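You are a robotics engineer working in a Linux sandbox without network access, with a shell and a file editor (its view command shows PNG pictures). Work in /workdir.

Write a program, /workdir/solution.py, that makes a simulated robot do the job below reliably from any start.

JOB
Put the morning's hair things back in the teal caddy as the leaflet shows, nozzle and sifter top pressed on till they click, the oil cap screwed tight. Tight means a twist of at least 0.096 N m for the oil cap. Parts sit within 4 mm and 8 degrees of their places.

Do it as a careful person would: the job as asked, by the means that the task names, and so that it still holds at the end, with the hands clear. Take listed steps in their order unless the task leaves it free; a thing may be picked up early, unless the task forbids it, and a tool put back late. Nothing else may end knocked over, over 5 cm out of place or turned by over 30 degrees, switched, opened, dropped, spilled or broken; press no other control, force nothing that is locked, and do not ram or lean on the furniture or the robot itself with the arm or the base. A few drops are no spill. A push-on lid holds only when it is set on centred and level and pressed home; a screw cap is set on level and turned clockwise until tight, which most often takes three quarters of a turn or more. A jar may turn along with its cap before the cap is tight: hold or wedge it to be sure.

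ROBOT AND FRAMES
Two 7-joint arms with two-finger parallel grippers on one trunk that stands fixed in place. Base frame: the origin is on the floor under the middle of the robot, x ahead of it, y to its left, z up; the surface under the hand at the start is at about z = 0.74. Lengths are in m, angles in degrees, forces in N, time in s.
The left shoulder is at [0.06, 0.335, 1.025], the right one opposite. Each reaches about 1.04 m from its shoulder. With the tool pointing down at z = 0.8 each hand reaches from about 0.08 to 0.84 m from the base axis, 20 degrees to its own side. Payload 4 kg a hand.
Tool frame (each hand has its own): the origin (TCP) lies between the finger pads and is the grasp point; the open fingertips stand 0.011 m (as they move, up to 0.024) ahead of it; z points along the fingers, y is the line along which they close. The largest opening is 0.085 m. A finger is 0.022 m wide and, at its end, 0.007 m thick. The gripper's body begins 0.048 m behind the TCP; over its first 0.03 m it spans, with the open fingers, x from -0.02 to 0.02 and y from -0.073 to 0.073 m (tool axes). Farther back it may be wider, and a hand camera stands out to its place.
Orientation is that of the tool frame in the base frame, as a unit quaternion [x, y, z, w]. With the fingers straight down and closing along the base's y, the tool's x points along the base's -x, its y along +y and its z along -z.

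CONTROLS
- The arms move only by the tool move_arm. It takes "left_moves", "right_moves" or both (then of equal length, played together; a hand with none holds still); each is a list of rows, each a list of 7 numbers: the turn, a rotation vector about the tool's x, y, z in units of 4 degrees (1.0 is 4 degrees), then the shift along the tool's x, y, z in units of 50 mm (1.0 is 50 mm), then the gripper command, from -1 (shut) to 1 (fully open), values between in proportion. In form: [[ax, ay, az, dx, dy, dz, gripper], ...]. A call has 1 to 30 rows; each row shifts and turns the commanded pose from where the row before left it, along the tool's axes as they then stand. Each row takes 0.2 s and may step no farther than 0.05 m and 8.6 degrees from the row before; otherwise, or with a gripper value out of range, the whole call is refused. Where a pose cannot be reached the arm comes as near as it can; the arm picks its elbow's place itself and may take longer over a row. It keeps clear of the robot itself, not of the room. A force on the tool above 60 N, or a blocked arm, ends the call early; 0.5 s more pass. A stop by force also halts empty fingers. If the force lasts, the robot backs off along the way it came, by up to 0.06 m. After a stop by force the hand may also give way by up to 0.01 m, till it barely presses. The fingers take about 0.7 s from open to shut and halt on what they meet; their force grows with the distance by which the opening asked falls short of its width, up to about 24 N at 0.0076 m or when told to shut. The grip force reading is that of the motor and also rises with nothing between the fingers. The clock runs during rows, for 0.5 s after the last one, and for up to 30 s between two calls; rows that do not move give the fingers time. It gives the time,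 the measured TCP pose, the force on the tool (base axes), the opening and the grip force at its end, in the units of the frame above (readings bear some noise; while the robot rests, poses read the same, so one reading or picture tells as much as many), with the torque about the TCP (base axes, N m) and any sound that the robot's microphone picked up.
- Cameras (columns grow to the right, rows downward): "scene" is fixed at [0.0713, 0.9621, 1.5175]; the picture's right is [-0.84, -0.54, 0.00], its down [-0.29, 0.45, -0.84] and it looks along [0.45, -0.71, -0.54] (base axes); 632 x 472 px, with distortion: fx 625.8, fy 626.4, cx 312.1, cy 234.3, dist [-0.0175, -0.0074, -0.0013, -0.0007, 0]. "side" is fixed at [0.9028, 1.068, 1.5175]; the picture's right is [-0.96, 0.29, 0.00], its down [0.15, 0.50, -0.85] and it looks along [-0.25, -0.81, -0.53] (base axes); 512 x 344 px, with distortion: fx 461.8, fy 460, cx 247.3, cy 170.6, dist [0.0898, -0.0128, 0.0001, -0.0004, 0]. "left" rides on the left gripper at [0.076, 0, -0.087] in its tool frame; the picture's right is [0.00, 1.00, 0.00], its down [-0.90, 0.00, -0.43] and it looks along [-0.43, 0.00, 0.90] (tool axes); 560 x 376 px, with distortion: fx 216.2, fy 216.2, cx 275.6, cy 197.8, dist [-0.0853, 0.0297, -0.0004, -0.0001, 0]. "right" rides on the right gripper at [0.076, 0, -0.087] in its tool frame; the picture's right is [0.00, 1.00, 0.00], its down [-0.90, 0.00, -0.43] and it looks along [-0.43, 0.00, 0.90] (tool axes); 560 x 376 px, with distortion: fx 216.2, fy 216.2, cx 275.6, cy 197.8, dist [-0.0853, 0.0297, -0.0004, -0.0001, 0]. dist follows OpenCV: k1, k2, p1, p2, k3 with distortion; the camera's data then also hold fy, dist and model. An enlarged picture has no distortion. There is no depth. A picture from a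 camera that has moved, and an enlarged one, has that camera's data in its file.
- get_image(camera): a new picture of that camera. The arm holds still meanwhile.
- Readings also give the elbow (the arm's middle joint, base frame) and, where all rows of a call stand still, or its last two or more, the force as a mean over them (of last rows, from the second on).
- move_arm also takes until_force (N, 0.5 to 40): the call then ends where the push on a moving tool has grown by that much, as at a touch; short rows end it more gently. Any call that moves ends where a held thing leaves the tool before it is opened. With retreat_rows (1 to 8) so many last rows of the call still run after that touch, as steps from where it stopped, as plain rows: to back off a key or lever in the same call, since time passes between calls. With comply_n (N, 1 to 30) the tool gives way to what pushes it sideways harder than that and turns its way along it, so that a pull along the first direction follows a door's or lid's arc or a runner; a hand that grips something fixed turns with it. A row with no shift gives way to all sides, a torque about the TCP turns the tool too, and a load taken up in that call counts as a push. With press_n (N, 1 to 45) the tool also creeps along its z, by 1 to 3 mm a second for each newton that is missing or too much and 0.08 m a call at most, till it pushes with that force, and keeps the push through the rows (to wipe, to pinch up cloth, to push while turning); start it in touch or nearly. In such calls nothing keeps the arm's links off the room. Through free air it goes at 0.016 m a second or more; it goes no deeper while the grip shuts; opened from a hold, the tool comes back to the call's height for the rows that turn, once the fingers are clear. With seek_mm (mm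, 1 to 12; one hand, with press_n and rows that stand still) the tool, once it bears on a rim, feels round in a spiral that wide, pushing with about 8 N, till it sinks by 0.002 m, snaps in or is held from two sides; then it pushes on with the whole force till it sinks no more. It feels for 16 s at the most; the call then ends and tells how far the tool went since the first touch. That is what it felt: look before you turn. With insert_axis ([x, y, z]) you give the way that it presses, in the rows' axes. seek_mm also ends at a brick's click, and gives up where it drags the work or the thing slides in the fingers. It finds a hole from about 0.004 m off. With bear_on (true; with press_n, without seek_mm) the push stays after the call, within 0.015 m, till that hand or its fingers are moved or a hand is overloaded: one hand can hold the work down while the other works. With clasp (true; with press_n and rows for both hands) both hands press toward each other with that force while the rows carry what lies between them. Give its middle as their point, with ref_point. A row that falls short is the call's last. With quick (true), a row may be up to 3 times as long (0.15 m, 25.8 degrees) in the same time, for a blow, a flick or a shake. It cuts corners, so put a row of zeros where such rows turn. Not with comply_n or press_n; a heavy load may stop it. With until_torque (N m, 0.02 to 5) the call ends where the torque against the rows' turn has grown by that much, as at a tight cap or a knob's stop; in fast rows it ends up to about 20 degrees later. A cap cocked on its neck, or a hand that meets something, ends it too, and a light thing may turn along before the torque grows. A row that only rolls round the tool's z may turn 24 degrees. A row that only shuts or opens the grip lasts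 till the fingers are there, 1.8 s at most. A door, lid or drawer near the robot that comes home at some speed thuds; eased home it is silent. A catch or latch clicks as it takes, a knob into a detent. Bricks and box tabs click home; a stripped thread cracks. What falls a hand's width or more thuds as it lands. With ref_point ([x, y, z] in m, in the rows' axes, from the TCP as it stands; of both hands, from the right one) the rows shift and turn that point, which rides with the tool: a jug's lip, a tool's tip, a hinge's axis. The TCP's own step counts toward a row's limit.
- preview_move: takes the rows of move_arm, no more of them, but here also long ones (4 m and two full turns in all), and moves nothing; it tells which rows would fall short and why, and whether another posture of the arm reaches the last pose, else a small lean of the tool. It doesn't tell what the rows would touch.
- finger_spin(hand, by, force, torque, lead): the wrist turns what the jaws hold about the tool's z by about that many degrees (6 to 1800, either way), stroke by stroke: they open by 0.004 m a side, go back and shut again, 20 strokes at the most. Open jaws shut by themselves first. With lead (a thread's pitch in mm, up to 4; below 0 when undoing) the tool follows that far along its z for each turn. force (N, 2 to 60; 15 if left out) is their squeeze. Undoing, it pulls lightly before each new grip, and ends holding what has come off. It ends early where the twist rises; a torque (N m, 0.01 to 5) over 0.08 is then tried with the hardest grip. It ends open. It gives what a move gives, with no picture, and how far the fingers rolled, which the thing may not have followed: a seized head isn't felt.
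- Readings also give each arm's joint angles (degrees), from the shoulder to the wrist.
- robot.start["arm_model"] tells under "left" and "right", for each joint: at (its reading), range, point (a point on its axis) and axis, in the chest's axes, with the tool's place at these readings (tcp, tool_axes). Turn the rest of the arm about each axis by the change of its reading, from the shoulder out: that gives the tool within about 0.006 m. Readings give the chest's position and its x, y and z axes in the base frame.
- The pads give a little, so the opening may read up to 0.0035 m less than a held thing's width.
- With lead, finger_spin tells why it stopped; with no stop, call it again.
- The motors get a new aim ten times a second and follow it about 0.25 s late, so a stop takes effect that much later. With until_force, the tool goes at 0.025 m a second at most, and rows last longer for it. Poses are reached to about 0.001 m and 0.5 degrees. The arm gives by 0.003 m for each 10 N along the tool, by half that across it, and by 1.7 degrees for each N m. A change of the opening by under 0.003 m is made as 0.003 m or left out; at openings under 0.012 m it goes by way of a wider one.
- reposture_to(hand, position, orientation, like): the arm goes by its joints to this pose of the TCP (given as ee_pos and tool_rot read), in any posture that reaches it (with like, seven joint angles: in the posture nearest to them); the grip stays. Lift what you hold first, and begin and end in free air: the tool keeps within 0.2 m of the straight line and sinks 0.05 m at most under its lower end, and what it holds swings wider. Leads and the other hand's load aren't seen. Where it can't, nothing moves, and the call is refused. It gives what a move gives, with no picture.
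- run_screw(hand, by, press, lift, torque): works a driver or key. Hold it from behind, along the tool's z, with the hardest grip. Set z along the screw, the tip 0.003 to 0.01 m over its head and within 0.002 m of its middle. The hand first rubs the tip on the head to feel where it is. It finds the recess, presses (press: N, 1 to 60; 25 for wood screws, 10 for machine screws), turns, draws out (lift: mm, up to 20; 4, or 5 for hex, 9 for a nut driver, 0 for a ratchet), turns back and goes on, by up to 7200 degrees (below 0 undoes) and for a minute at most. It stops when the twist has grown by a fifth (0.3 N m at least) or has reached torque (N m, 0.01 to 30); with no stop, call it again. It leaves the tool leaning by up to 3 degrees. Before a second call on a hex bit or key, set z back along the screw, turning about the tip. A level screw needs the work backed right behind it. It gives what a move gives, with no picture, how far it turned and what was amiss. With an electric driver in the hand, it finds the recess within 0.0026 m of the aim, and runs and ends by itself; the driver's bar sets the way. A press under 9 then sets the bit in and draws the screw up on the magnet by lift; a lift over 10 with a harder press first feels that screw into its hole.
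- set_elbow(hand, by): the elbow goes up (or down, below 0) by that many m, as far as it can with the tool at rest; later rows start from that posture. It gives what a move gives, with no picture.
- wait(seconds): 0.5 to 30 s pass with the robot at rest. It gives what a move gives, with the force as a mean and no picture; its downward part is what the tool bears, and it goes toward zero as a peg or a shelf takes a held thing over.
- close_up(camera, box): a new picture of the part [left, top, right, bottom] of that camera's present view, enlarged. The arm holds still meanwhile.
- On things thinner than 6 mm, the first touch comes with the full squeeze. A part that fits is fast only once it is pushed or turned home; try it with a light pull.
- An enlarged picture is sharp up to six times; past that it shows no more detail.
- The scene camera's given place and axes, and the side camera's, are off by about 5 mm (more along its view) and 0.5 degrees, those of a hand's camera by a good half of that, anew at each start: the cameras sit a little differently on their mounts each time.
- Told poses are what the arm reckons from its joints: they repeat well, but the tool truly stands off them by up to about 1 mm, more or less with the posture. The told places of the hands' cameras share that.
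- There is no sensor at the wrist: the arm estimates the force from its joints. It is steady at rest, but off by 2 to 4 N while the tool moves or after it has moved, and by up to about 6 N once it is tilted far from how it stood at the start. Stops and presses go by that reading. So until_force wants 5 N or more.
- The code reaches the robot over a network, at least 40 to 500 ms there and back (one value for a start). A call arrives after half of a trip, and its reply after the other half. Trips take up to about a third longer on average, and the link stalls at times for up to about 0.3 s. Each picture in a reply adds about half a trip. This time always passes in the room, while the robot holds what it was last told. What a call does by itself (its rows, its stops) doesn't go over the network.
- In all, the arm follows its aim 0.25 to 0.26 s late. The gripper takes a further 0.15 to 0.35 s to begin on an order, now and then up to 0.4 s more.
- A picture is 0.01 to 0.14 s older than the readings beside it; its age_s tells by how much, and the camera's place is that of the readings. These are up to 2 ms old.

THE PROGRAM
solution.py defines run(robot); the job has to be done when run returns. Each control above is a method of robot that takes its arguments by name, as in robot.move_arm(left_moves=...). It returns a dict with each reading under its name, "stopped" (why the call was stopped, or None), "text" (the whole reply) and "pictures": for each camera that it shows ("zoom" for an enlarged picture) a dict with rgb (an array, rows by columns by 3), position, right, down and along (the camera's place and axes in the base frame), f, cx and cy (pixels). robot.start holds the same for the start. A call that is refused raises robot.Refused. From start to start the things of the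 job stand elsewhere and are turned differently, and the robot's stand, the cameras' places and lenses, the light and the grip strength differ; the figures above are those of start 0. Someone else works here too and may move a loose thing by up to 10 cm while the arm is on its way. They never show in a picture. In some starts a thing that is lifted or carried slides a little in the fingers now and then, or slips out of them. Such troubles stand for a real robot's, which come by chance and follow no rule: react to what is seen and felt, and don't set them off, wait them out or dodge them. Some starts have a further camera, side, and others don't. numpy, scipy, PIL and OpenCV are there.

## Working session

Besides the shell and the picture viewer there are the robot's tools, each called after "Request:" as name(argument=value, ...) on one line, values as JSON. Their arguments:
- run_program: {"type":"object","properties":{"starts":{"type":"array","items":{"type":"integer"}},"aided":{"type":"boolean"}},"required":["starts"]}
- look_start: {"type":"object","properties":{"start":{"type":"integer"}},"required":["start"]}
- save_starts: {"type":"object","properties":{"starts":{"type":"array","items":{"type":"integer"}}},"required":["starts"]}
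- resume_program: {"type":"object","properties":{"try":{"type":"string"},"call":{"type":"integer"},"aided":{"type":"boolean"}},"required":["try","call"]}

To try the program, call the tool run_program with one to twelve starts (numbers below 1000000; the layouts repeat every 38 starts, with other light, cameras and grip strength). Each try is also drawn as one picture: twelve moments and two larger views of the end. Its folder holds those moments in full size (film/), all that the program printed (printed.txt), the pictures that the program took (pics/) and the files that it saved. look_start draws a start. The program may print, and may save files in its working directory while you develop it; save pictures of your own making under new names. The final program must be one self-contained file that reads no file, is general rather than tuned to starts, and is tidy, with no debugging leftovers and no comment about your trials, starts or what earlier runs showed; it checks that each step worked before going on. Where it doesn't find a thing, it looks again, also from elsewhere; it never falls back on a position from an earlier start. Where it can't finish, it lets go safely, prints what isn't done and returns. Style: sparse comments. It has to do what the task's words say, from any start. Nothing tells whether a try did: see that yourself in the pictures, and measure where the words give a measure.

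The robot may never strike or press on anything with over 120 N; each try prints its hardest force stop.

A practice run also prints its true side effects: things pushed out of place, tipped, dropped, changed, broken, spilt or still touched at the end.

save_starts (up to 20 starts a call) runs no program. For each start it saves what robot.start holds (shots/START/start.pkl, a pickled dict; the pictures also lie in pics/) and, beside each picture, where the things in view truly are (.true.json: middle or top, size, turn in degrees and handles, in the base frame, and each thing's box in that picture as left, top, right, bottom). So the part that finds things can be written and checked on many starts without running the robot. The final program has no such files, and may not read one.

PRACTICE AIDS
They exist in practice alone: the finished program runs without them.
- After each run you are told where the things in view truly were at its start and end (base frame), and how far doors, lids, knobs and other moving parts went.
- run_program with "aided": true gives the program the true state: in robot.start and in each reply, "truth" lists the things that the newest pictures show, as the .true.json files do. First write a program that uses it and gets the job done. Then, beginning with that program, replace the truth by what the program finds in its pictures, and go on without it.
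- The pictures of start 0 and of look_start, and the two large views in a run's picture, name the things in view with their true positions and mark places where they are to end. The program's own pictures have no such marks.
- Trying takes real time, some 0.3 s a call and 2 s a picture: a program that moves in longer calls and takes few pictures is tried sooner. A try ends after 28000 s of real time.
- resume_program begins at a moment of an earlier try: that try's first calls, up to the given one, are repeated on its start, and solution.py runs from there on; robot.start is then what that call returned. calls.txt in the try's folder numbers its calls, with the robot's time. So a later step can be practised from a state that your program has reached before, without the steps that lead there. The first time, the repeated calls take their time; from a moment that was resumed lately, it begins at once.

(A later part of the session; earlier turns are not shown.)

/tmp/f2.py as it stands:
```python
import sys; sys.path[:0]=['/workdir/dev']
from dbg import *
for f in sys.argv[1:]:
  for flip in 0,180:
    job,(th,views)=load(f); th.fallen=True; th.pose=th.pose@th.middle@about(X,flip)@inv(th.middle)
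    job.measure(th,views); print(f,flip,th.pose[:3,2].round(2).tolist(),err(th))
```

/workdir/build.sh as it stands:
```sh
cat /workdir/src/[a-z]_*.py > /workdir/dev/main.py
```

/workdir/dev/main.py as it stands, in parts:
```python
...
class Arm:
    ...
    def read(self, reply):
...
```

```bash
cd /workdir; sed -n 401,800p src/f_job.py
```

```text
                self.travel(arm, tools[self.rate(arm, tools, 85, [self.other(arm)], cost=np.arange(11)).argmin()], 85)
                before = thing.pose
                self.notice([self.look(arm.name), self.look('scene')])
                if thing.pose is before:
                    views = [self.look_at(arm.name, thing, 22)]
                    self.measure(thing, views)
                continue
            self.travel(arm, hover, max(opening, 70))
            views = views[:1] + [self.look_at(arm.name, thing)]
            before = thing.pose
            self.measure(thing, views)
            # The same grip serves if the thing's frame has only been turned by the measurement.
            tools = thing.pose @ grips.poses
            distance, angle = apart(before @ grip, tools)
            k = np.argmin(distance + angle)
            if grips is thing.grips_at(thing.pose) and distance[k] + angle[k] < 30:
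                cost = self.rate_pick(arm, thing, thing.pose)
                if np.isfinite(cost[k]):
                    return arm, grips, grips.poses[k]
        raise Trouble(f'no good grip on the {thing.name} was found')

    def make_room(self, thing):
        """Look again at a thing that cannot be gripped, and if need be push it into the open with shut fingers."""
        self.measure(thing, [self.look_at(self.look_from(thing.centre, 220).name, thing, 22)])
        self.fence_in(thing)
        if np.isinf(self.choose_pick(thing, thing.pose)[0]):
            arm, start, end = self.choose_push(thing)
            self.travel(arm, along(Z, 100) @ start, 0)
            arm.go(along(Z, 30) @ start)
            if arm.feel(start) < 3:
                arm.feel(end, 10)
            arm.move([along(Z, 100) @ arm.aim], 25)
            thing.lost = True

    def close_on(self, arm, thing, grips, grip):
        tool = thing.pose @ grip
        arm.asked = grips.width + 2 * PLAY
        arm.move([tool @ along(Z, -grips.back + 8)])
        arm.go(tool @ along(Z, -grips.back + 12), 0.8)
        if arm.feel(tool) > 3:
            self.shunned.append((arm, tool))
            raise Trouble(f'the fingers met something on their way to the {thing.name}')
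        arm.grip(0)
        if abs(arm.opening - grips.width) > 4:
            thing.lost = not thing.placed
            raise Trouble(f'the fingers did not close on the {thing.name}')
        arm.grips, arm.width = grips, arm.opening

    def take(self, arm, thing):
        """From now on the thing rides between the pads, which have centred it."""
        thing.ride_on(arm)
        arm.held = thing
        thing.local = along(Y, -apply(thing.local, [(0, 0, np.clip(inv(thing.local)[Z, 3], 0, thing.height))])[0, Y]) @ thing.local

    def pick(self, thing):
        arm, grips, grip = self.inspect(thing)
        lift = self.lift(thing, thing.pose)
        self.close_on(arm, thing, grips, grip)
        self.take(arm, thing)
        gripped = arm.aim
        arm.move(along(Z, [4, lift]) @ gripped, 15)
        if self.measure_held(arm, self.views_of_held(arm)) > 8:
            arm.feel(gripped, 6)
            self.release(arm)
            thing.lost = True
            raise Trouble(f'the {thing.name} slid in the fingers')

    def release(self, arm):
        width, back = arm.grips.width, arm.grips.back
        if arm.held:
            arm.let_go()
        arm.grip(width + 2 * PLAY)
        arm.move([arm.aim @ along(Z, -8), arm.aim @ along(Z, -back)], 25)

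    def set_down(self, arm):
        thing = arm.held
        self.measure_held(arm, self.views_of_held(arm))
        # Of the ways in which it can rest, take the one that keeps the tool most nearly upright.
        rests = np.vstack([rests[0] @ about(Z, np.arange(0, 360, thing.step or 5)) for rests in thing.rests])
        rest = rests[(rests @ inv(thing.local))[:, Z, Z].argmin()]
        # Where the fingers stand out below it, it has to fall the last bit.
        hand = hand_spheres(arm.opening)
        fall = max(0, TABLE + 2 - np.min(apply(rest @ inv(thing.local), hand[:, :3])[:, Z] - hand[:, 3]))
        T = self.choose_stand(arm, thing, rest, fall)
        self.travel(arm, along(Z, 25 + fall) @ T @ inv(thing.local))
        self.measure_held(arm, self.views_of_held(arm))
        arm.feel(along(Z, fall or -3) @ T @ inv(thing.local), 6)
        self.release(arm)
        thing.pose = T

    def hand_over(self, giver, tool, grip):
        thing, taker = giver.held, self.other(giver)
        self.travel(giver, tool)
        views = self.views_of_held(giver)
        self.measure_held(giver, views)
        self.drive(taker, thing.pose @ grip @ along(Z, -thing.top.back), max(thing.top.width + 2 * PLAY, 50))
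        views = [self.look_at(taker.name, thing), views[0]]
        thing.pose = best_fit(views, thing, [(thing.pose, (1.5, 1.5, 1.5, 0.7, 0.7, 0.7), 0),
                                             (thing.pose, (3, 3, 3, 3, 3, 8), 0.15)])
        if edge_match(views[:1], thing, thing.pose) < 0.25:
            thing.lost = True
            raise Trouble(f'the {thing.name} is not held as it was thought to be')
        flipped = self.other_end(thing, thing.pose, views[:1]) if thing.joint else None
        if flipped is not None:
            thing.pose = flipped
            raise Trouble(f'the {thing.name} is held by its top')
        self.close_on(taker, thing, thing.top, grip)
        giver.held = None
        self.take(taker, thing)
        giver.grip(giver.grips.width + 40)
        giver.move([giver.aim @ along(Z, -70)], 25)
        taker.rest()
        taker.check_hold()
        views = [self.look_at(arm.name, thing) for arm in (giver, taker)]
        thing.pose = fit(views, thing, thing.pose, (2, 0.7, 2, 1, 2, 1), taker.pose)
        giver.move([giver.aim @ along(Z, -50)], 25)
        self.park(giver)

    def bring_helper(self, arm):
        """Bring the free hand's camera to bear on the held thing's foot, from across the other camera's view."""
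        helper, foot = self.other(arm), arm.held.pose[:3, 3]
        cost, tool = self.choose_view(helper, foot, 250, lambda rays, joints: 40 * (1 - np.abs(rays @ arm.pose[:3, Y])))
        if np.isfinite(cost):
            self.drive(helper, tool, 85)

    def insert(self, arm, spin):
        thing = arm.held

        def tool(height):
            return along(Z, height) @ upright(thing.seat) @ about(Z, spin) @ inv(thing.local)

        self.travel(arm, tool(thing.depth + HOVER))
        if thing.misses:
            self.bring_helper(arm)
        for height in HOVER, 8:
            arm.go(tool(thing.depth + height))
            mouth = apply(thing.seat, np.transpose(grid((-45, 45), (-45, 45), (thing.snug,))))
            foot = apply(thing.pose, thing.skin[thing.skin[:, Z] < 90])
            views = self.views_of_held(arm, self.look(arm.name, np.vstack([mouth, foot])))
            self.measure_seat(thing, views)
            self.measure_held(arm, views)
        arm.heard = ''
        if not self.lower(arm, tool(0)):
            thing.misses += 1
            arm.move([tool(thing.depth + HOVER)], 15)
            raise Trouble(f'the {thing.name} did not go in')
        height = max(thing.pose[Z, 3] - thing.seat[Z, 3], 0) if thing.joint and not arm.clicked else 0
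        self.release(arm)
        thing.pose = upright(thing.seat) @ about(Z, spin) @ along(Z, height)
        self.settle(thing)
        thing.fast |= thing.joint == 'click' and arm.clicked
        self.check_seated(arm, thing)

    @staticmethod
    def lower(arm, tool):
        """Bring the held thing down on its seat, where the tool will be at this pose; returns whether it went in."""
        thing, seek = arm.held, min(3 + 2 * arm.held.misses, 7)

        def short():
            return arm.pose[Z, 3] - tool[Z, 3]

        # A screw cap that catches on the nozzle is tried a little to each side; the rest feel round on the rim.
        asides = [about(Z, a) @ along(X, r) @ about(Z, -a) for r in (1.3, 2.6) for a in range(0, 360, 60)]
        for aside in [np.eye(4)] + asides * (thing.joint == 'screw'):
            arm.go(aside @ along(Z, thing.snug + 4) @ tool, 0.5)
            arm.feel(aside @ along(Z, -2) @ tool, 7, 6)
            if short() < thing.snug - 3:
                break
        if thing.joint == 'click':
            if not arm.clicked:
                arm.press(26, seek * (short() > 4))
            return arm.clicked or short() < thing.snug - 2
        if short() > 8 and thing.joint is None:
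            arm.press(10, seek)
        for _ in range(3):
            if 4 < short() < thing.snug - 3:
                arm.feel(along(Z, -short() - 2) @ arm.aim, 10, 6)
        return short() < (thing.snug - 3 if thing.joint else 8)

    @staticmethod
    def settle(thing):
        thing.ride_on(thing.parent)
        thing.lost, thing.placed, thing.fast = False, True, thing.joint is None

    def height_in_seat(self, thing, views, least):
        """How far over its seat the thing is, or None if the pictures do not show it there."""
        others = self.around(thing)
        T = fit(views, thing, thing.pose, (0.7, 0.7, 3 if thing.joint else 1, 0.7, 0.7, 1.5), thing.pose, others)
        shown = max(edge_match([view], thing, T, others) for view in views) > least
        return T[Z, 3] - thing.seat[Z, 3] if shown and norm((T - thing.seat)[:2, 3]) < 4 else None

    def check_seated(self, arm, thing):
        views = [self.look_at(arm.name, thing, 20)]
        height = self.height_in_seat(thing, views, 0.4)
        if height is None:
            height = self.height_in_seat(thing, views + [self.look_at(name, thing, 20) for name in self.fixed], 0.3)
        if height is None:
            thing.ride_on(None)
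            thing.lost, thing.placed = True, False
            raise Trouble(f'the {thing.name} does not sit in its place')
        return height

    def true_up(self, thing):
        """Check which way a thing in the caddy faces, and set that right."""
        for _ in range(5):
            self.find_front(thing) if thing.printed else self.measure_turn(thing)
            error = wrap(turn_of(inv(thing.seat) @ thing.pose)[Z], thing.symmetry)
            if abs(error) < 3.5 or not thing.facing_known:
                thing.pose = thing.seat
                return
            if not thing.swivels:
                thing.placed = False
                thing.ride_on(None)
                raise Trouble(f'the {thing.name} faces the wrong way')
            grips, turns = thing.top, about(Z, np.linspace(0, np.clip(-error, -60, 60), 5))
            costs = {arm: np.max([self.rate_grips(arm, thing, T @ grips.poses, grips, 0, grips.cost)
                                  for T in thing.pose @ turns], 0) for arm in self.arms}
            arm = min(costs, key=lambda arm: costs[arm].min())
            grip = grips.poses[costs[arm].argmin()]
            self.travel(arm, thing.pose @ grip @ along(Z, -grips.back), 70)
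            self.measure_seat(thing, [self.look_at(arm.name, thing, 45)])
            self.close_on(arm, thing, grips, grip)
            arm.move(thing.pose @ turns @ grip)
            self.release(arm)
            thing.pose = thing.pose @ turns[-1]
        raise Trouble(f'the {thing.name} could not be turned to the front')

    def press_home(self, thing):
        """Press on a push-on part's top with shut fingers."""
        grips = thing.top
        tools = (pose(at=thing.seat[:3, 3]) @ along(Z, thing.height) @ about(Z, grips.spin)
                 @ about(Y, 180 + grips.pitch) @ along(Z, -fingertip(0)))
        costs = {arm: self.rate(arm, along(Z, 30) @ tools, 0, [self.other(arm)], cost=grips.cost) for arm in self.arms}
        arm = min(costs, key=lambda arm: costs[arm].min())
        tool = tools[costs[arm].argmin()]
        self.travel(arm, along(Z, 45) @ tool, 70)
        self.check_seated(arm, thing)
        arm.grip(0)
        arm.heard = ''
        arm.feel(along(Z, -2) @ tool)
        arm.press(34)
        arm.move([along(Z, 45) @ tool], 20)
        arm.grip(70)
        thing.fast = self.check_seated(arm, thing) < 1.5 or arm.clicked
        if not thing.fast:
            raise Trouble(f'the {thing.name} did not click')

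    def screw(self, cap):
        """Turn the cap clockwise, stroke by stroke, until it bears a twist well over the one asked for."""
        arm, grip, span = self.choose_arc(cap)
        self.travel(arm, cap.seat @ grip @ along(Z, -cap.top.back), 60)
        self.measure_seat(cap, [self.look_at(arm.name, cap, 45)])
        sunk, width = np.clip(-self.check_seated(arm, cap), 0, 5), cap.top.width
        seat, firm, slack = upright(cap.seat), 0, []

        def stroke(angles):
            return seat @ along(Z, -np.minimum(sunk + angles * THREAD / 360, 5.5)) @ about(Z, -angles) @ grip

        arm.asked = width + 2 * PLAY
        arm.feel(stroke(0))
        for _ in range(2400 // span):
            arm.go(stroke(0), 1.2)
            slack.append(arm.torque[Z])
            arm.grip(firm)
            if abs(arm.opening - width) > 4:
                raise Trouble('the fingers did not close on the oil cap')
            if arm.squeeze > 30:
                firm = width - 6.7
                arm.grip(firm)
            arm.move(stroke(np.linspace(0, span - 25, span // 8)[1:]), until_torque=0.2)
            gone, twists = wrap(-turn_of(arm.pose @ inv(stroke(0)))[Z] - 120) + 120, []
            # The torque reading is coarse, so it takes the mean of several small twists to tell.
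            tight = bool(arm.stopped) or sunk >= 5
            while tight and len(twists) < 6:
                gone += 7
                arm.move([stroke(gone)])
                twists.append(arm.torque[Z] - np.mean(slack))
                tight = len(twists) < 3 or np.mean(twists) > 1.5 * TIGHT
            arm.grip(width + 2 * PLAY)
            slack.append(arm.torque[Z])
            sunk = min(sunk + gone * THREAD / 360, 5)
            if tight and sunk > 3:
                break
            arm.move(seat @ along(Z, -sunk) @ about(Z, np.linspace(-gone, 0, int(gone / 8) + 2)[1:]) @ grip)
        else:
            raise Trouble('the oil cap did not get tight')
        arm.move([arm.aim @ along(Z, -cap.top.back)], 25)
        cap.pose = cap.seat @ along(Z, -5)
        self.measure_caddy()
        if self.check_seated(arm, cap) > -2:
            raise Trouble('the oil cap has not run down its thread')
        cap.fast = True

    def advance(self, thing):
        """Do the next thing that brings an item nearer to its place; returns whether it is there."""
        arm = next((arm for arm in self.arms if arm.held), None)
        if thing.lost and arm:
            self.set_down(arm)
        elif self.caddy.lost or thing.lost:
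            self.find_again(self.caddy if self.caddy.lost else thing)
        elif thing.placed and thing.fast:
            if thing.printed or thing.swivels:
                self.true_up(thing)
            elif thing.joint and thing.parent.swivels:
                self.true_up(thing.parent)
            return True
        elif thing.placed:
            self.screw(thing) if thing.joint == 'screw' else self.press_home(thing)
        elif arm is None:
            self.pick(thing)
        elif arm.grips is thing.top:
            spin = self.choose_seat(arm, thing) if thing.facing_known else None
            self.set_down(arm) if spin is None else self.insert(arm, spin)
        else:
            handover = self.choose_handover(arm, thing)
            self.hand_over(arm, *handover) if handover else self.set_down(arm)
        return False

    def recover(self):
        """Open the empty hands and draw them back, and lift a held thing off whatever it has met."""
        for arm in sorted(self.arms, key=lambda arm: bool(arm.held)):
            if arm.held:
                if arm.force[Z] > 4:
                    arm.move([along(Z, 25) @ arm.aim], 15)
                self.measure_held(arm, self.views_of_held(arm))
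            elif arm.away > 60:
                arm.grip(max(arm.opening + 14, 40))
                arm.move([arm.aim @ along(Z, -60)], 20)

    def put(self, thing):
        for attempt in range(10):
            try:
                if attempt:
                    self.recover()
                if any(self.advance(thing) for _ in range(12)):
                    return
            except (Trouble, self.robot.Refused) as trouble:
                print(f'Trouble: {trouble}.')
        raise Trouble(f'the {thing.name} could not be put back')

    def lay_aside(self, arm):
        """Get a held thing onto the table in any way."""
        try:
            self.set_down(arm)
        except Trouble:
            if arm.held:
                arm.feel(along(Z, TABLE - arm.aim[Z, 3]) @ arm.aim)
                self.release(arm)

    def withdraw(self):
        self.recover()
        for arm in sorted(self.arms, key=lambda arm: not arm.held):
            if arm.held:
                self.lay_aside(arm)
            self.park(arm)

    def review(self):
        """A last look at everything that has been put back."""
        self.look_from(self.caddy.centre + [0, 0, 50], 330)
        views = self.measure_caddy()
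        for thing in self.items:
            covered = any(item.parent is thing.parent and item.joint == 'screw' for item in self.items)
            if not (covered and thing.joint == 'click') and self.height_in_seat(thing, views, 0.25) is None:
                thing.placed = False

    def do(self):
        self.calibrate()
        self.survey()
        for thing in self.items:
            self.put(thing)
        self.review()


def run(robot):
    job = Job(robot)
    for step in job.do, job.withdraw:
        try:
            step()
        except (Trouble, robot.Refused) as trouble:
            print(f'Giving up: {trouble}.')
    undone = [item.name for item in job.items if not (item.placed and item.fast)]
    print('Not done: ' + ', '.join(undone) + '.' if undone else 'Everything is back in the caddy.')
```

```bash
cd /workdir; sh build.sh; time python /tmp/f2.py runs/028_start84/snap/125_measure.pkl runs/028_start85/snap/{051,055,057,081,083}_measure.pkl runs/023_start72/snap/{098,100,105,107}_measure.pkl runs/023_start65/snap/06[24]_measure.pkl 2>&1 | tail -60; cat dev/dbg.py
```

```text
runs/028_start84/snap/125_measure.pkl 0 [-0.0, -0.0, 1.0] [powder shaker at [461.6  -0.3 809.2] err [ 1.6  0.7 10.2] yaw_err -57.0 tilt 0.3/180 age -583]
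runs/028_start84/snap/125_measure.pkl 180 [0.0, 0.0, -1.0] [powder shaker at [461.5  -0.5 798.4] err [ 1.5  0.5 -0.6] yaw_err -56.0 tilt 179.8/180 age -583]
runs/028_start85/snap/051_measure.pkl 0 [0.0, -0.0, 1.0] [powder shaker at [ 588.3 -402.4  798.7] err [0.3 0.6 0.7] yaw_err -40.0 tilt 0.1/0 age -286]
runs/028_start85/snap/051_measure.pkl 180 [0.0, -0.0, 1.0] [powder shaker at [ 588.  -402.2  798.5] err [0.  0.8 0.5] yaw_err -40.0 tilt 0.3/0 age -286]
runs/028_start85/snap/055_measure.pkl 0 [0.0, -0.0, 1.0] [powder shaker at [ 588.6 -402.1  798.8] err [0.6 0.9 0.8] yaw_err 0.3 tilt 0.2/0 age -291]
runs/028_start85/snap/055_measure.pkl 180 [0.0, -0.0, 1.0] [powder shaker at [ 588.6 -402.2  798.8] err [0.6 0.8 0.8] yaw_err -38.0 tilt 0.1/0 age -291]
runs/028_start85/snap/057_measure.pkl 0 [0.0, -0.0, 1.0] [powder shaker at [ 588.4 -402.2  798.5] err [0.4 0.8 0.5] yaw_err 0.3 tilt 0.2/0 age -293]
runs/028_start85/snap/057_measure.pkl 180 [-0.0, 0.0, -1.0] [powder shaker at [ 588.4 -402.1  798.1] err [0.4 0.9 0.1] yaw_err 0.3 tilt 179.7/0 age -293]
runs/028_start85/snap/081_measure.pkl 0 [0.0, -0.0, 1.0] [hair band jar at [ 399.7 -118.6  769.4] err [-0.3  0.4  0.4] yaw_err 0.0 tilt 0.0/0 age -364]
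runs/028_start85/snap/081_measure.pkl 180 [0.0, -0.0, 1.0] [hair band jar at [ 399.7 -118.6  769.4] err [-0.3  0.4  0.4] yaw_err 0.0 tilt 0.0/0 age -364]
runs/028_start85/snap/083_measure.pkl 0 [-0.0, 0.0, 1.0] [hair band jar at [ 399.6 -118.5  770. ] err [-0.4  0.5  1. ] yaw_err 0.0 tilt 0.1/0 age -367]
runs/028_start85/snap/083_measure.pkl 180 [-0.0, 0.0, 1.0] [hair band jar at [ 399.6 -118.5  770. ] err [-0.4  0.5  1. ] yaw_err 0.0 tilt 0.1/0 age -367]
runs/023_start72/snap/098_measure.pkl 0 [-0.0, -0.0, 1.0] [sifter top at [ 578.8 -176.6  750.3] err [ 0.8 -1.6  0.3] yaw_err 0.0 tilt 0.0/0 age -542]
runs/023_start72/snap/098_measure.pkl 180 [-0.0, -0.0, 1.0] [sifter top at [ 578.8 -176.6  750.4] err [ 0.8 -1.6  0.4] yaw_err 0.0 tilt 0.2/0 age -542]
runs/023_start72/snap/100_measure.pkl 0 [-0.0, 0.0, 1.0] [sifter top at [ 578.8 -176.6  750.4] err [ 0.8 -1.6  0.4] yaw_err 0.0 tilt 0.1/0 age -544]
runs/023_start72/snap/100_measure.pkl 180 [-0.01, 0.0, 1.0] [sifter top at [ 578.8 -176.6  750.5] err [ 0.8 -1.6  0.5] yaw_err 0.0 tilt 0.4/0 age -544]
runs/023_start72/snap/105_measure.pkl 0 [-0.0, 0.01, -1.0] [sifter top at [626.9 -97.1 750.2] err [ 0.9 -1.1  0.2] yaw_err 0.0 tilt 179.6/180 age -571]
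runs/023_start72/snap/105_measure.pkl 180 [-0.0, 0.0, -1.0] [sifter top at [626.9 -97.1 750.2] err [ 0.9 -1.1  0.2] yaw_err 0.0 tilt 180.0/180 age -571]
runs/023_start72/snap/107_measure.pkl 0 [0.0, 0.0, -1.0] [sifter top at [626.9 -97.2 750.2] err [ 0.9 -1.2  0.2] yaw_err 0.0 tilt 179.9/180 age -574]
runs/023_start72/snap/107_measure.pkl 180 [0.0, 0.0, -1.0] [sifter top at [626.9 -97.3 750.4] err [ 0.9 -1.3  0.4] yaw_err 0.0 tilt 179.9/180 age -574]
runs/023_start65/snap/062_measure.pkl 0 [0.99, -0.13, 0.0] [oil cap at [614.2  90.6 755.5] err [ 1.2 -1.4  1.5] yaw_err 0.0 tilt 90.0/90 age -379]
runs/023_start65/snap/062_measure.pkl 180 [0.99, -0.13, 0.0] [oil cap at [614.3  90.6 756.2] err [ 1.3 -1.4  2.2] yaw_err 0.0 tilt 89.9/90 age -379]
runs/023_start65/snap/064_measure.pkl 0 [0.99, -0.14, 0.0] [oil cap at [614.3  91.1 755.3] err [ 1.3 -0.9  1.3] yaw_err 0.0 tilt 90.0/90 age -385]
runs/023_start65/snap/064_measure.pkl 180 [0.99, -0.14, -0.0] [oil cap at [614.3  91.1 755.3] err [ 1.3 -0.9  1.3] yaw_err 0.0 tilt 90.0/90 age -385]
"""Debug wrapper: logs calls, saves overlays and job snapshots, compares with truth when aided."""
import sys, os, time, pickle, functools, traceback
sys.path[:0] = ['/workdir/dev', '/workdir']
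import numpy as np, cv2
import main as M
from main import *
N={'caddy':'hair care caddy','wooden rest':'wooden rest','oil bottle':'coconut oil bottle','nozzle':'dripper nozzle','oil cap':'oil cap','powder shaker':'powder shaker','sifter top':'sifter top','hair band jar':'hair band jar','hairbrush':'small hairbrush','comb':'wide-tooth comb'}
np.set_printoptions(precision=1, suppress=True, linewidth=200)
S = dict(depth=0, t=0, call=0, truth={}, ov=0, job=None, log=None, snap=0)
def log(*a):
    if S['log']:
        print('%6.1f c%-3d' % (S['t'], S['call']), '  ' * S['depth'], *a, file=S['log'], flush=True)
def note_truth(r):
    t = r.get('truth')
    if isinstance(t, dict): t = t.get('things', t)
    for x in t or []:
        if isinstance(x, dict): S['truth'][x['name']] = dict(x, at=S['t'])
class Proxy:
    def __init__(s, robot):
        s._r = robot; s.start = robot.start; s.Refused = robot.Refused; note_truth(robot.start)
        import json, zlib
        cfg = json.load(open('/workdir/dev/hooks.json')); rng = np.random.default_rng(zlib.crc32(repr(s.start['left_ee_pos']).encode()) + cfg.get('seed', 0))
        if rng.random() < cfg.get('no_side', 0):
            s.start = dict(s.start, pictures={k: v for k, v in s.start['pictures'].items() if k != 'side'}); print('[no side]')
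        s.drops = {n: int(rng.integers(*(r if len(r) == 2 else r[1:]))) for n, r in cfg.get('drops', {}).items() if len(r) == 2 or rng.random() < r[0]}
    def __getattr__(s, name):
        if name.startswith('_'): raise AttributeError(name)
        f = getattr(s._r, name)
        def call(**k):
            S['call'] += 1
            d = ' '.join(f'{a}={len(v) if a.endswith("moves") else np.round(v,2).tolist() if not isinstance(v,str) else v}' for a, v in k.items())
            held = [a for a in S['job'].arms if a.held and a.name + '_moves' in k] if S['job'] else []
            if held and len(k) == 1 and held[0].held.name in s.drops:
                key, name_ = next(iter(k)), held[0].held.name; rows = k[key]
                if len(rows) > 1 and s.drops[name_] < len(rows):
                    n = s.drops.pop(name_); z = [0.] * 6
                    k = {key: rows[:n] + [z + [min(1, (held[0].width + 9) / 42.5 - 1)]] * 3}; r = f(**k); k = {key: [z + [-1]]}
                    log('DROP', name_); print('[drop %s at %s]' % (name_, np.round(1000 * np.array(r[key[:-6] + '_ee_pos']))))
                elif len(rows) > 1: s.drops[name_] -= len(rows)
            try: r = f(**k)
            except Exception as e:
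                log('!!', name, d, 'REFUSED', e); raise
            S['t'] = r.get('time_s', S['t']); note_truth(r)
            h = 'left' if 'left_moves' in k or k.get('hand') == 'left' else 'right' if 'right_moves' in k or k.get('hand') == 'right' else None
            x = ''
            if h: x = f"-> {1000*np.array(r[h+'_ee_pos'])} o={1000*r[h+'_opening']:.1f} F={np.array(r[h+'_force'])} Tz={r[h+'_wrist_torque'][2]:.2f} q={np.round(r[h+'_joint angles']).astype(int)}"
            extra = [l for l in r.get('text', '').split('\n') if l.strip() and not l.startswith(('time_s', 'left_', 'right_', 'chest', 'truth'))]
            log('>', name, d, x, ('STOP ' + str(r['stopped'])) if r.get('stopped') else '', '|'.join(extra)[:300] if name not in ('get_image', 'close_up') else '')
            return r
        return call
def err(th):
    tr = S['truth'].get(N[th.name])
    if tr is None or th.local is None: return ''
    T = th.pose; c = apply(T, [(th.points.min(0) + th.points.max(0)) / 2])[0]
    ye = wrap(np.degrees(np.arctan2(T[1, 0], T[0, 0])) - tr['yaw'], 360 if th.name in('caddy','powder shaker') else 180 if th.step == 90 else th.step) if th.step or th.name == 'powder shaker' else 0
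    return f"[{th.name} at {c} err {c - 1000*np.array(tr['centre'])} yaw_err {ye:.1f} tilt {angle_between(T[:3,2],np.array([0,0,1.])):.1f}/{tr['tilt']} age {S['t']-tr['at']:.0f}]"
def draw(view, thing, T, im, colour, others=(), k=1):
    try: _, px, _ = view.outline(thing, T, others)
    except Exception: return
    for u, v in px[::2]: cv2.circle(im, (int((u + .5) * k * 8 - 4), int((v + .5) * k * 8 - 4)), 7, colour, -1, cv2.LINE_AA, 3)
def overlay(tag, views, items):
    ims = []
    for v in views[:4]:
        im = np.ascontiguousarray(v.rgb[..., ::-1]).copy()
        for th, T, col, others in items: draw(v, th, T, im, col, others)
        ims.append(cv2.resize(im, (int(im.shape[1] * 376 / im.shape[0]), 376)))
    S['ov'] += 1; name = 'ov/%03d_%s.jpg' % (S['ov'], tag.replace(' ', '_'))
    cv2.imwrite(name, np.hstack(ims)); return name
def _vstate(s):
    d = dict(s.__dict__); d.pop('smooth'); d['masks'] = {}; d['rgb'] = cv2.imencode('.png', s.rgb)[1]; d['clear'] = np.packbits(s.clear); return d
def _vset(s, d):
    s.__dict__.update(d); s.rgb = cv2.imdecode(d['rgb'], 1); s.clear = np.unpackbits(d['clear'])[:s.rgb.shape[0]*s.rgb.shape[1]].reshape(s.rgb.shape[:2]) > 0
    s.smooth = cv2.GaussianBlur(np.log(s.rgb.astype(np.float32) + 25), (0, 0), 0.8)
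View.__getstate__, View.__setstate__ = _vstate, _vset
View.__copy__ = lambda s: (lambda n: (n.__dict__.update(s.__dict__), n)[1])(object.__new__(View))
Arm.__getstate__ = lambda s: {k: v for k, v in s.__dict__.items() if k != 'robot'}
def snap(tag, job, args, keep=False):
    S['snap'] += 1; name = 'snap/%03d_%s.pkl' % (S['snap'], tag)
    state = {k: v for k, v in job.__dict__.items() if k != 'robot' and (keep or k not in ('views',))}
    try: pickle.dump((state, args, S['truth']), open(name, 'wb'))
    except Exception as e: return 'nosnap'
    return name
def load(name):
    state, args, truth = pickle.load(open(name, 'rb')); job = object.__new__(Job); job.__dict__.update(state); S['truth'] = truth; S['job'] = job
    caddy, board, items = catalogue(); job.__dict__.setdefault('shunned', [])
    for old, new in zip((job.caddy, job.board, *job.items), (caddy, board, *items)):
        keep = {k: v for k, v in old.__dict__.items() if k in ('base', 'local', 'lost', 'parent', 'placed', 'fast', 'facing_known', 'fallen', 'misses')}
        for arm in job.arms:
            for g in ('top', 'side', 'under'):
                if getattr(arm, 'grips', 0) is getattr(old, g, None): arm.grips = getattr(new, g)
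        old.__dict__.update(new.__dict__); old.__dict__.update(keep)
    if not hasattr(job, 'surveyed'): job.surveyed, job.extent = True, np.array([[400, 0, 0], [job.back, 0, 0]])
    for arm in job.arms: arm.home = np.array([330, 340 * arm.side, 1150])
    for n, v in job.first.items(): v.camera.noise = 0.15 if n in ('left', 'right') else 0.5
    return job, args
def short(a):
    if isinstance(a, (Thing, Arm)): return a.name
    if isinstance(a, np.ndarray): return str(a[:3, 3] if a.shape == (4, 4) else a if a.size < 8 else a.shape)
    if isinstance(a, (tuple, list)): return '(' + ','.join(map(short, a[:5])) + ')'
    if isinstance(a, (float, np.floating)): return '%.2f' % a
    return str(a) if isinstance(a, (int, str, bool, type(None), np.integer, np.bool_)) else type(a).__name__
def traced(cls, name, snapped):
    f = getattr(cls, name)
    @functools.wraps(f)
    def g(self, *a, **k):
        S['job'] = self
        if name.startswith('choose') and S.get('inplan'): return f(self, *a, **k)
        s = snap(name, self, a, name in ('survey', 'search', 'find_front')) if snapped else ''
        log(name, *map(short, a), s); S['depth'] += 1; t0 = time.process_time()
        if name.startswith('choose'): S['inplan'] = True
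        try: r = f(self, *a, **k)
        except Exception as e:
            log('raised', type(e).__name__, e); raise
        finally:
            S['depth'] -= 1
            if name.startswith('choose'): S['inplan'] = False
        things = [x for x in a if isinstance(x, Thing)] + [x.held for x in a if isinstance(x, Arm) and x.held]
        if name in ('calibrate', 'measure_seat'): things = [self.caddy] + [t.parent for t in things if t.parent is not self.caddy]
        if name == 'survey':
            for th in (self.caddy, self.board, *self.items): log('  ', err(th))
            for i in range(0, len(self.views), 4):
                overlay('survey', self.views[i:i+4], [(th, th.pose, (0, 0, 255), ()) for th in (self.caddy, self.board, *self.items)])
        if name == 'calibrate':
            for n, v in self.first.items(): log('  mount', n, turn_of(v.camera.mount).round(2).tolist(), v.camera.mount[:3, 3])
        if r is not None or things: log('=', name, short(r), 'cpu %.1f' % (time.process_time() - t0), *([] if name.startswith('choose') else map(err, things)))
        return r
    setattr(cls, name, g)
def install():
    if S.get('done'): return
    S['done'] = True
    quiet = {'spheres','around','look','look_at','possible','other','ground','room','rate','rate_grips','rate_pick','rate_place','lift','sampled','play','found','watchers','settle','height_in_seat','views_of_held','fence_in','stand_ins','park','travel','route','choose_view'}
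    for cls in (Planner, Job):
        for name, f in list(vars(cls).items()):
            if callable(f) and not isinstance(f, staticmethod) and not name.startswith('_') and name not in quiet:
                traced(cls, name, name.startswith(('measure', 'read_', 'choose', 'check', 'notice', 'survey')))
    route = Planner.route
    def r2(self, *a):
        try: return route(self, *a)
        except Trouble:
            log('route failed', snap('route', self, a)); raise
    Planner.route = r2
    fit0 = M.fit
    def fit2(views, thing, T, spread, axes=None, others=()):
        R = fit0(views, thing, T, spread, axes, others)
        n = overlay(thing.name, views, [(thing, T, (255, 128, 0), others), (thing, R, (0, 0, 255), others)])
        D = inv(T @ thing.middle) @ R @ thing.middle
        log('fit', thing.name, 'moved', D[:3, 3], turn_of(D), 'match', [round(float(edge_match([v], thing, R, others)), 2) for v in views], n)
        return R
    M.fit = fit2
PLACES = {'oil bottle': (-82, -30, 808, 180), 'oil cap': (-82, -30, 867, 0), 'powder shaker': (82, -30, 812, 360), 'sifter top': (82, -30, 869.5, 0), 'hair band jar': (0, -34, 783, 0), 'hairbrush': (-45, 37.4, 839, 360), 'comb': (54, 42, 841, 360)}
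def report():
    c = S['truth']['hair care caddy']; T = pose((0, 0, c['yaw']), [1000 * c['centre'][0], 1000 * c['centre'][1], 0]); out = []
    for n, (x, y, z, per) in PLACES.items():
        t = S['truth'][N[n]]; d = apply(inv(T), [1000 * np.array(t['centre'])])[0] - [x, y, z]
        out.append('%s %.1f' % (n.split()[-1], norm(d)) + ('/%.0f' % wrap(t['yaw'] - c['yaw'], per) if per else '') + ('/t%d' % t['tilt'] if t['tilt'] > 1 else ''))
    print('ERR', ', '.join(out))
def run(robot):
    for d in ('ov', 'snap'): os.makedirs(d, exist_ok=True)
    S.update(depth=0, t=0, call=0, truth={}, ov=0, snap=0, log=open('log.txt', 'w'))
    install(); t0 = time.time()
    try: M.run(Proxy(robot))
    except Exception:
        log(traceback.format_exc()); print(traceback.format_exc().strip().split('\n')[-1] if 'Trouble' in traceback.format_exc()[-200:] else traceback.format_exc()[-500:])
    try: report()
    except Exception as e: pass
    print('sim %.0f s, real %.0f s, calls %d' % (S['t'], time.time() - t0, S['call']))
def resume(robot, name):
    for d in ('ov', 'snap'): os.makedirs(d, exist_ok=True)
    S.update(depth=0, t=0, call=0, truth={}, ov=0, snap=0, log=open('log.txt', 'w'))
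    install(); job, args = load(name); job.robot = Proxy(robot)
    job.views = getattr(job, 'views', [])
    for arm in job.arms: arm.robot = job.robot
    return job, args
real	0m16.889s
user	0m26.831s
sys	0m0.271s
```

```bash
cd /workdir; awk 'length>120{print FILENAME": "FNR": "length}' src/*.py; python -m pyflakes dev/main.py 2>&1 | head; python - <<'E'
import ast,re,collections
s=open('/workdir/dev/main.py').read()
t=ast.parse(s)
names=[n.name for n in ast.walk(t) if isinstance(n,(ast.FunctionDef,ast.ClassDef))]
for n in names:
    if len(re.findall(r'\b'+n+r'\b',s))<2: print('unused',n)
attrs=collections.Counter(); loads=collections.Counter()
for n in ast.walk(t):
    if isinstance(n,ast.Attribute):
        (attrs if isinstance(n.ctx,ast.Store) else loads)[n.attr]+=1
print([a for a in attrs if not loads[a]])
for f in ast.walk(t):
    if isinstance(f,ast.FunctionDef):
        st={n.id for n in ast.walk(f) if isinstance(n,ast.Name) and isinstance(n.ctx,ast.Store)}|{a.arg for a in f.args.args}
        ld={n.id for n in ast.walk(f) if isinstance(n,ast.Name) and isinstance(n.ctx,ast.Load)}
        u=st-ld-{'_','self'}
        if u: print(f.name,u)
E
cat dev/ed.py
```

```text
src/c_arm.py: 96: 122
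src/d_things.py: 41: 124
src/d_things.py: 58: 124
src/d_things.py: 72: 128
src/d_things.py: 76: 126
src/d_things.py: 78: 134
src/e_plan.py: 131: 121
src/e_plan.py: 177: 124
src/e_plan.py: 216: 124
src/f_job.py: 93: 123
src/f_job.py: 453: 131
python3.13: No module named pyflakes
[]
calibrate {'k'}
def sub(f, a, b):
    s=open(f).read(); assert s.count(a)==1, (f, a, s.count(a)); open(f,'w').write(s.replace(a,b))
def between(f, a, b, new):
    s=open(f).read(); assert s.count(a)==1, (f, a, s.count(a)); i=s.index(a); j=s.index(b, i+1) if b else len(s); open(f,'w').write(s[:i]+new+s[j:])
A,B,C,D,E,F=['/workdir/src/'+n for n in ('a_geometry.py','b_vision.py','c_arm.py','d_things.py','e_plan.py','f_job.py')]
```

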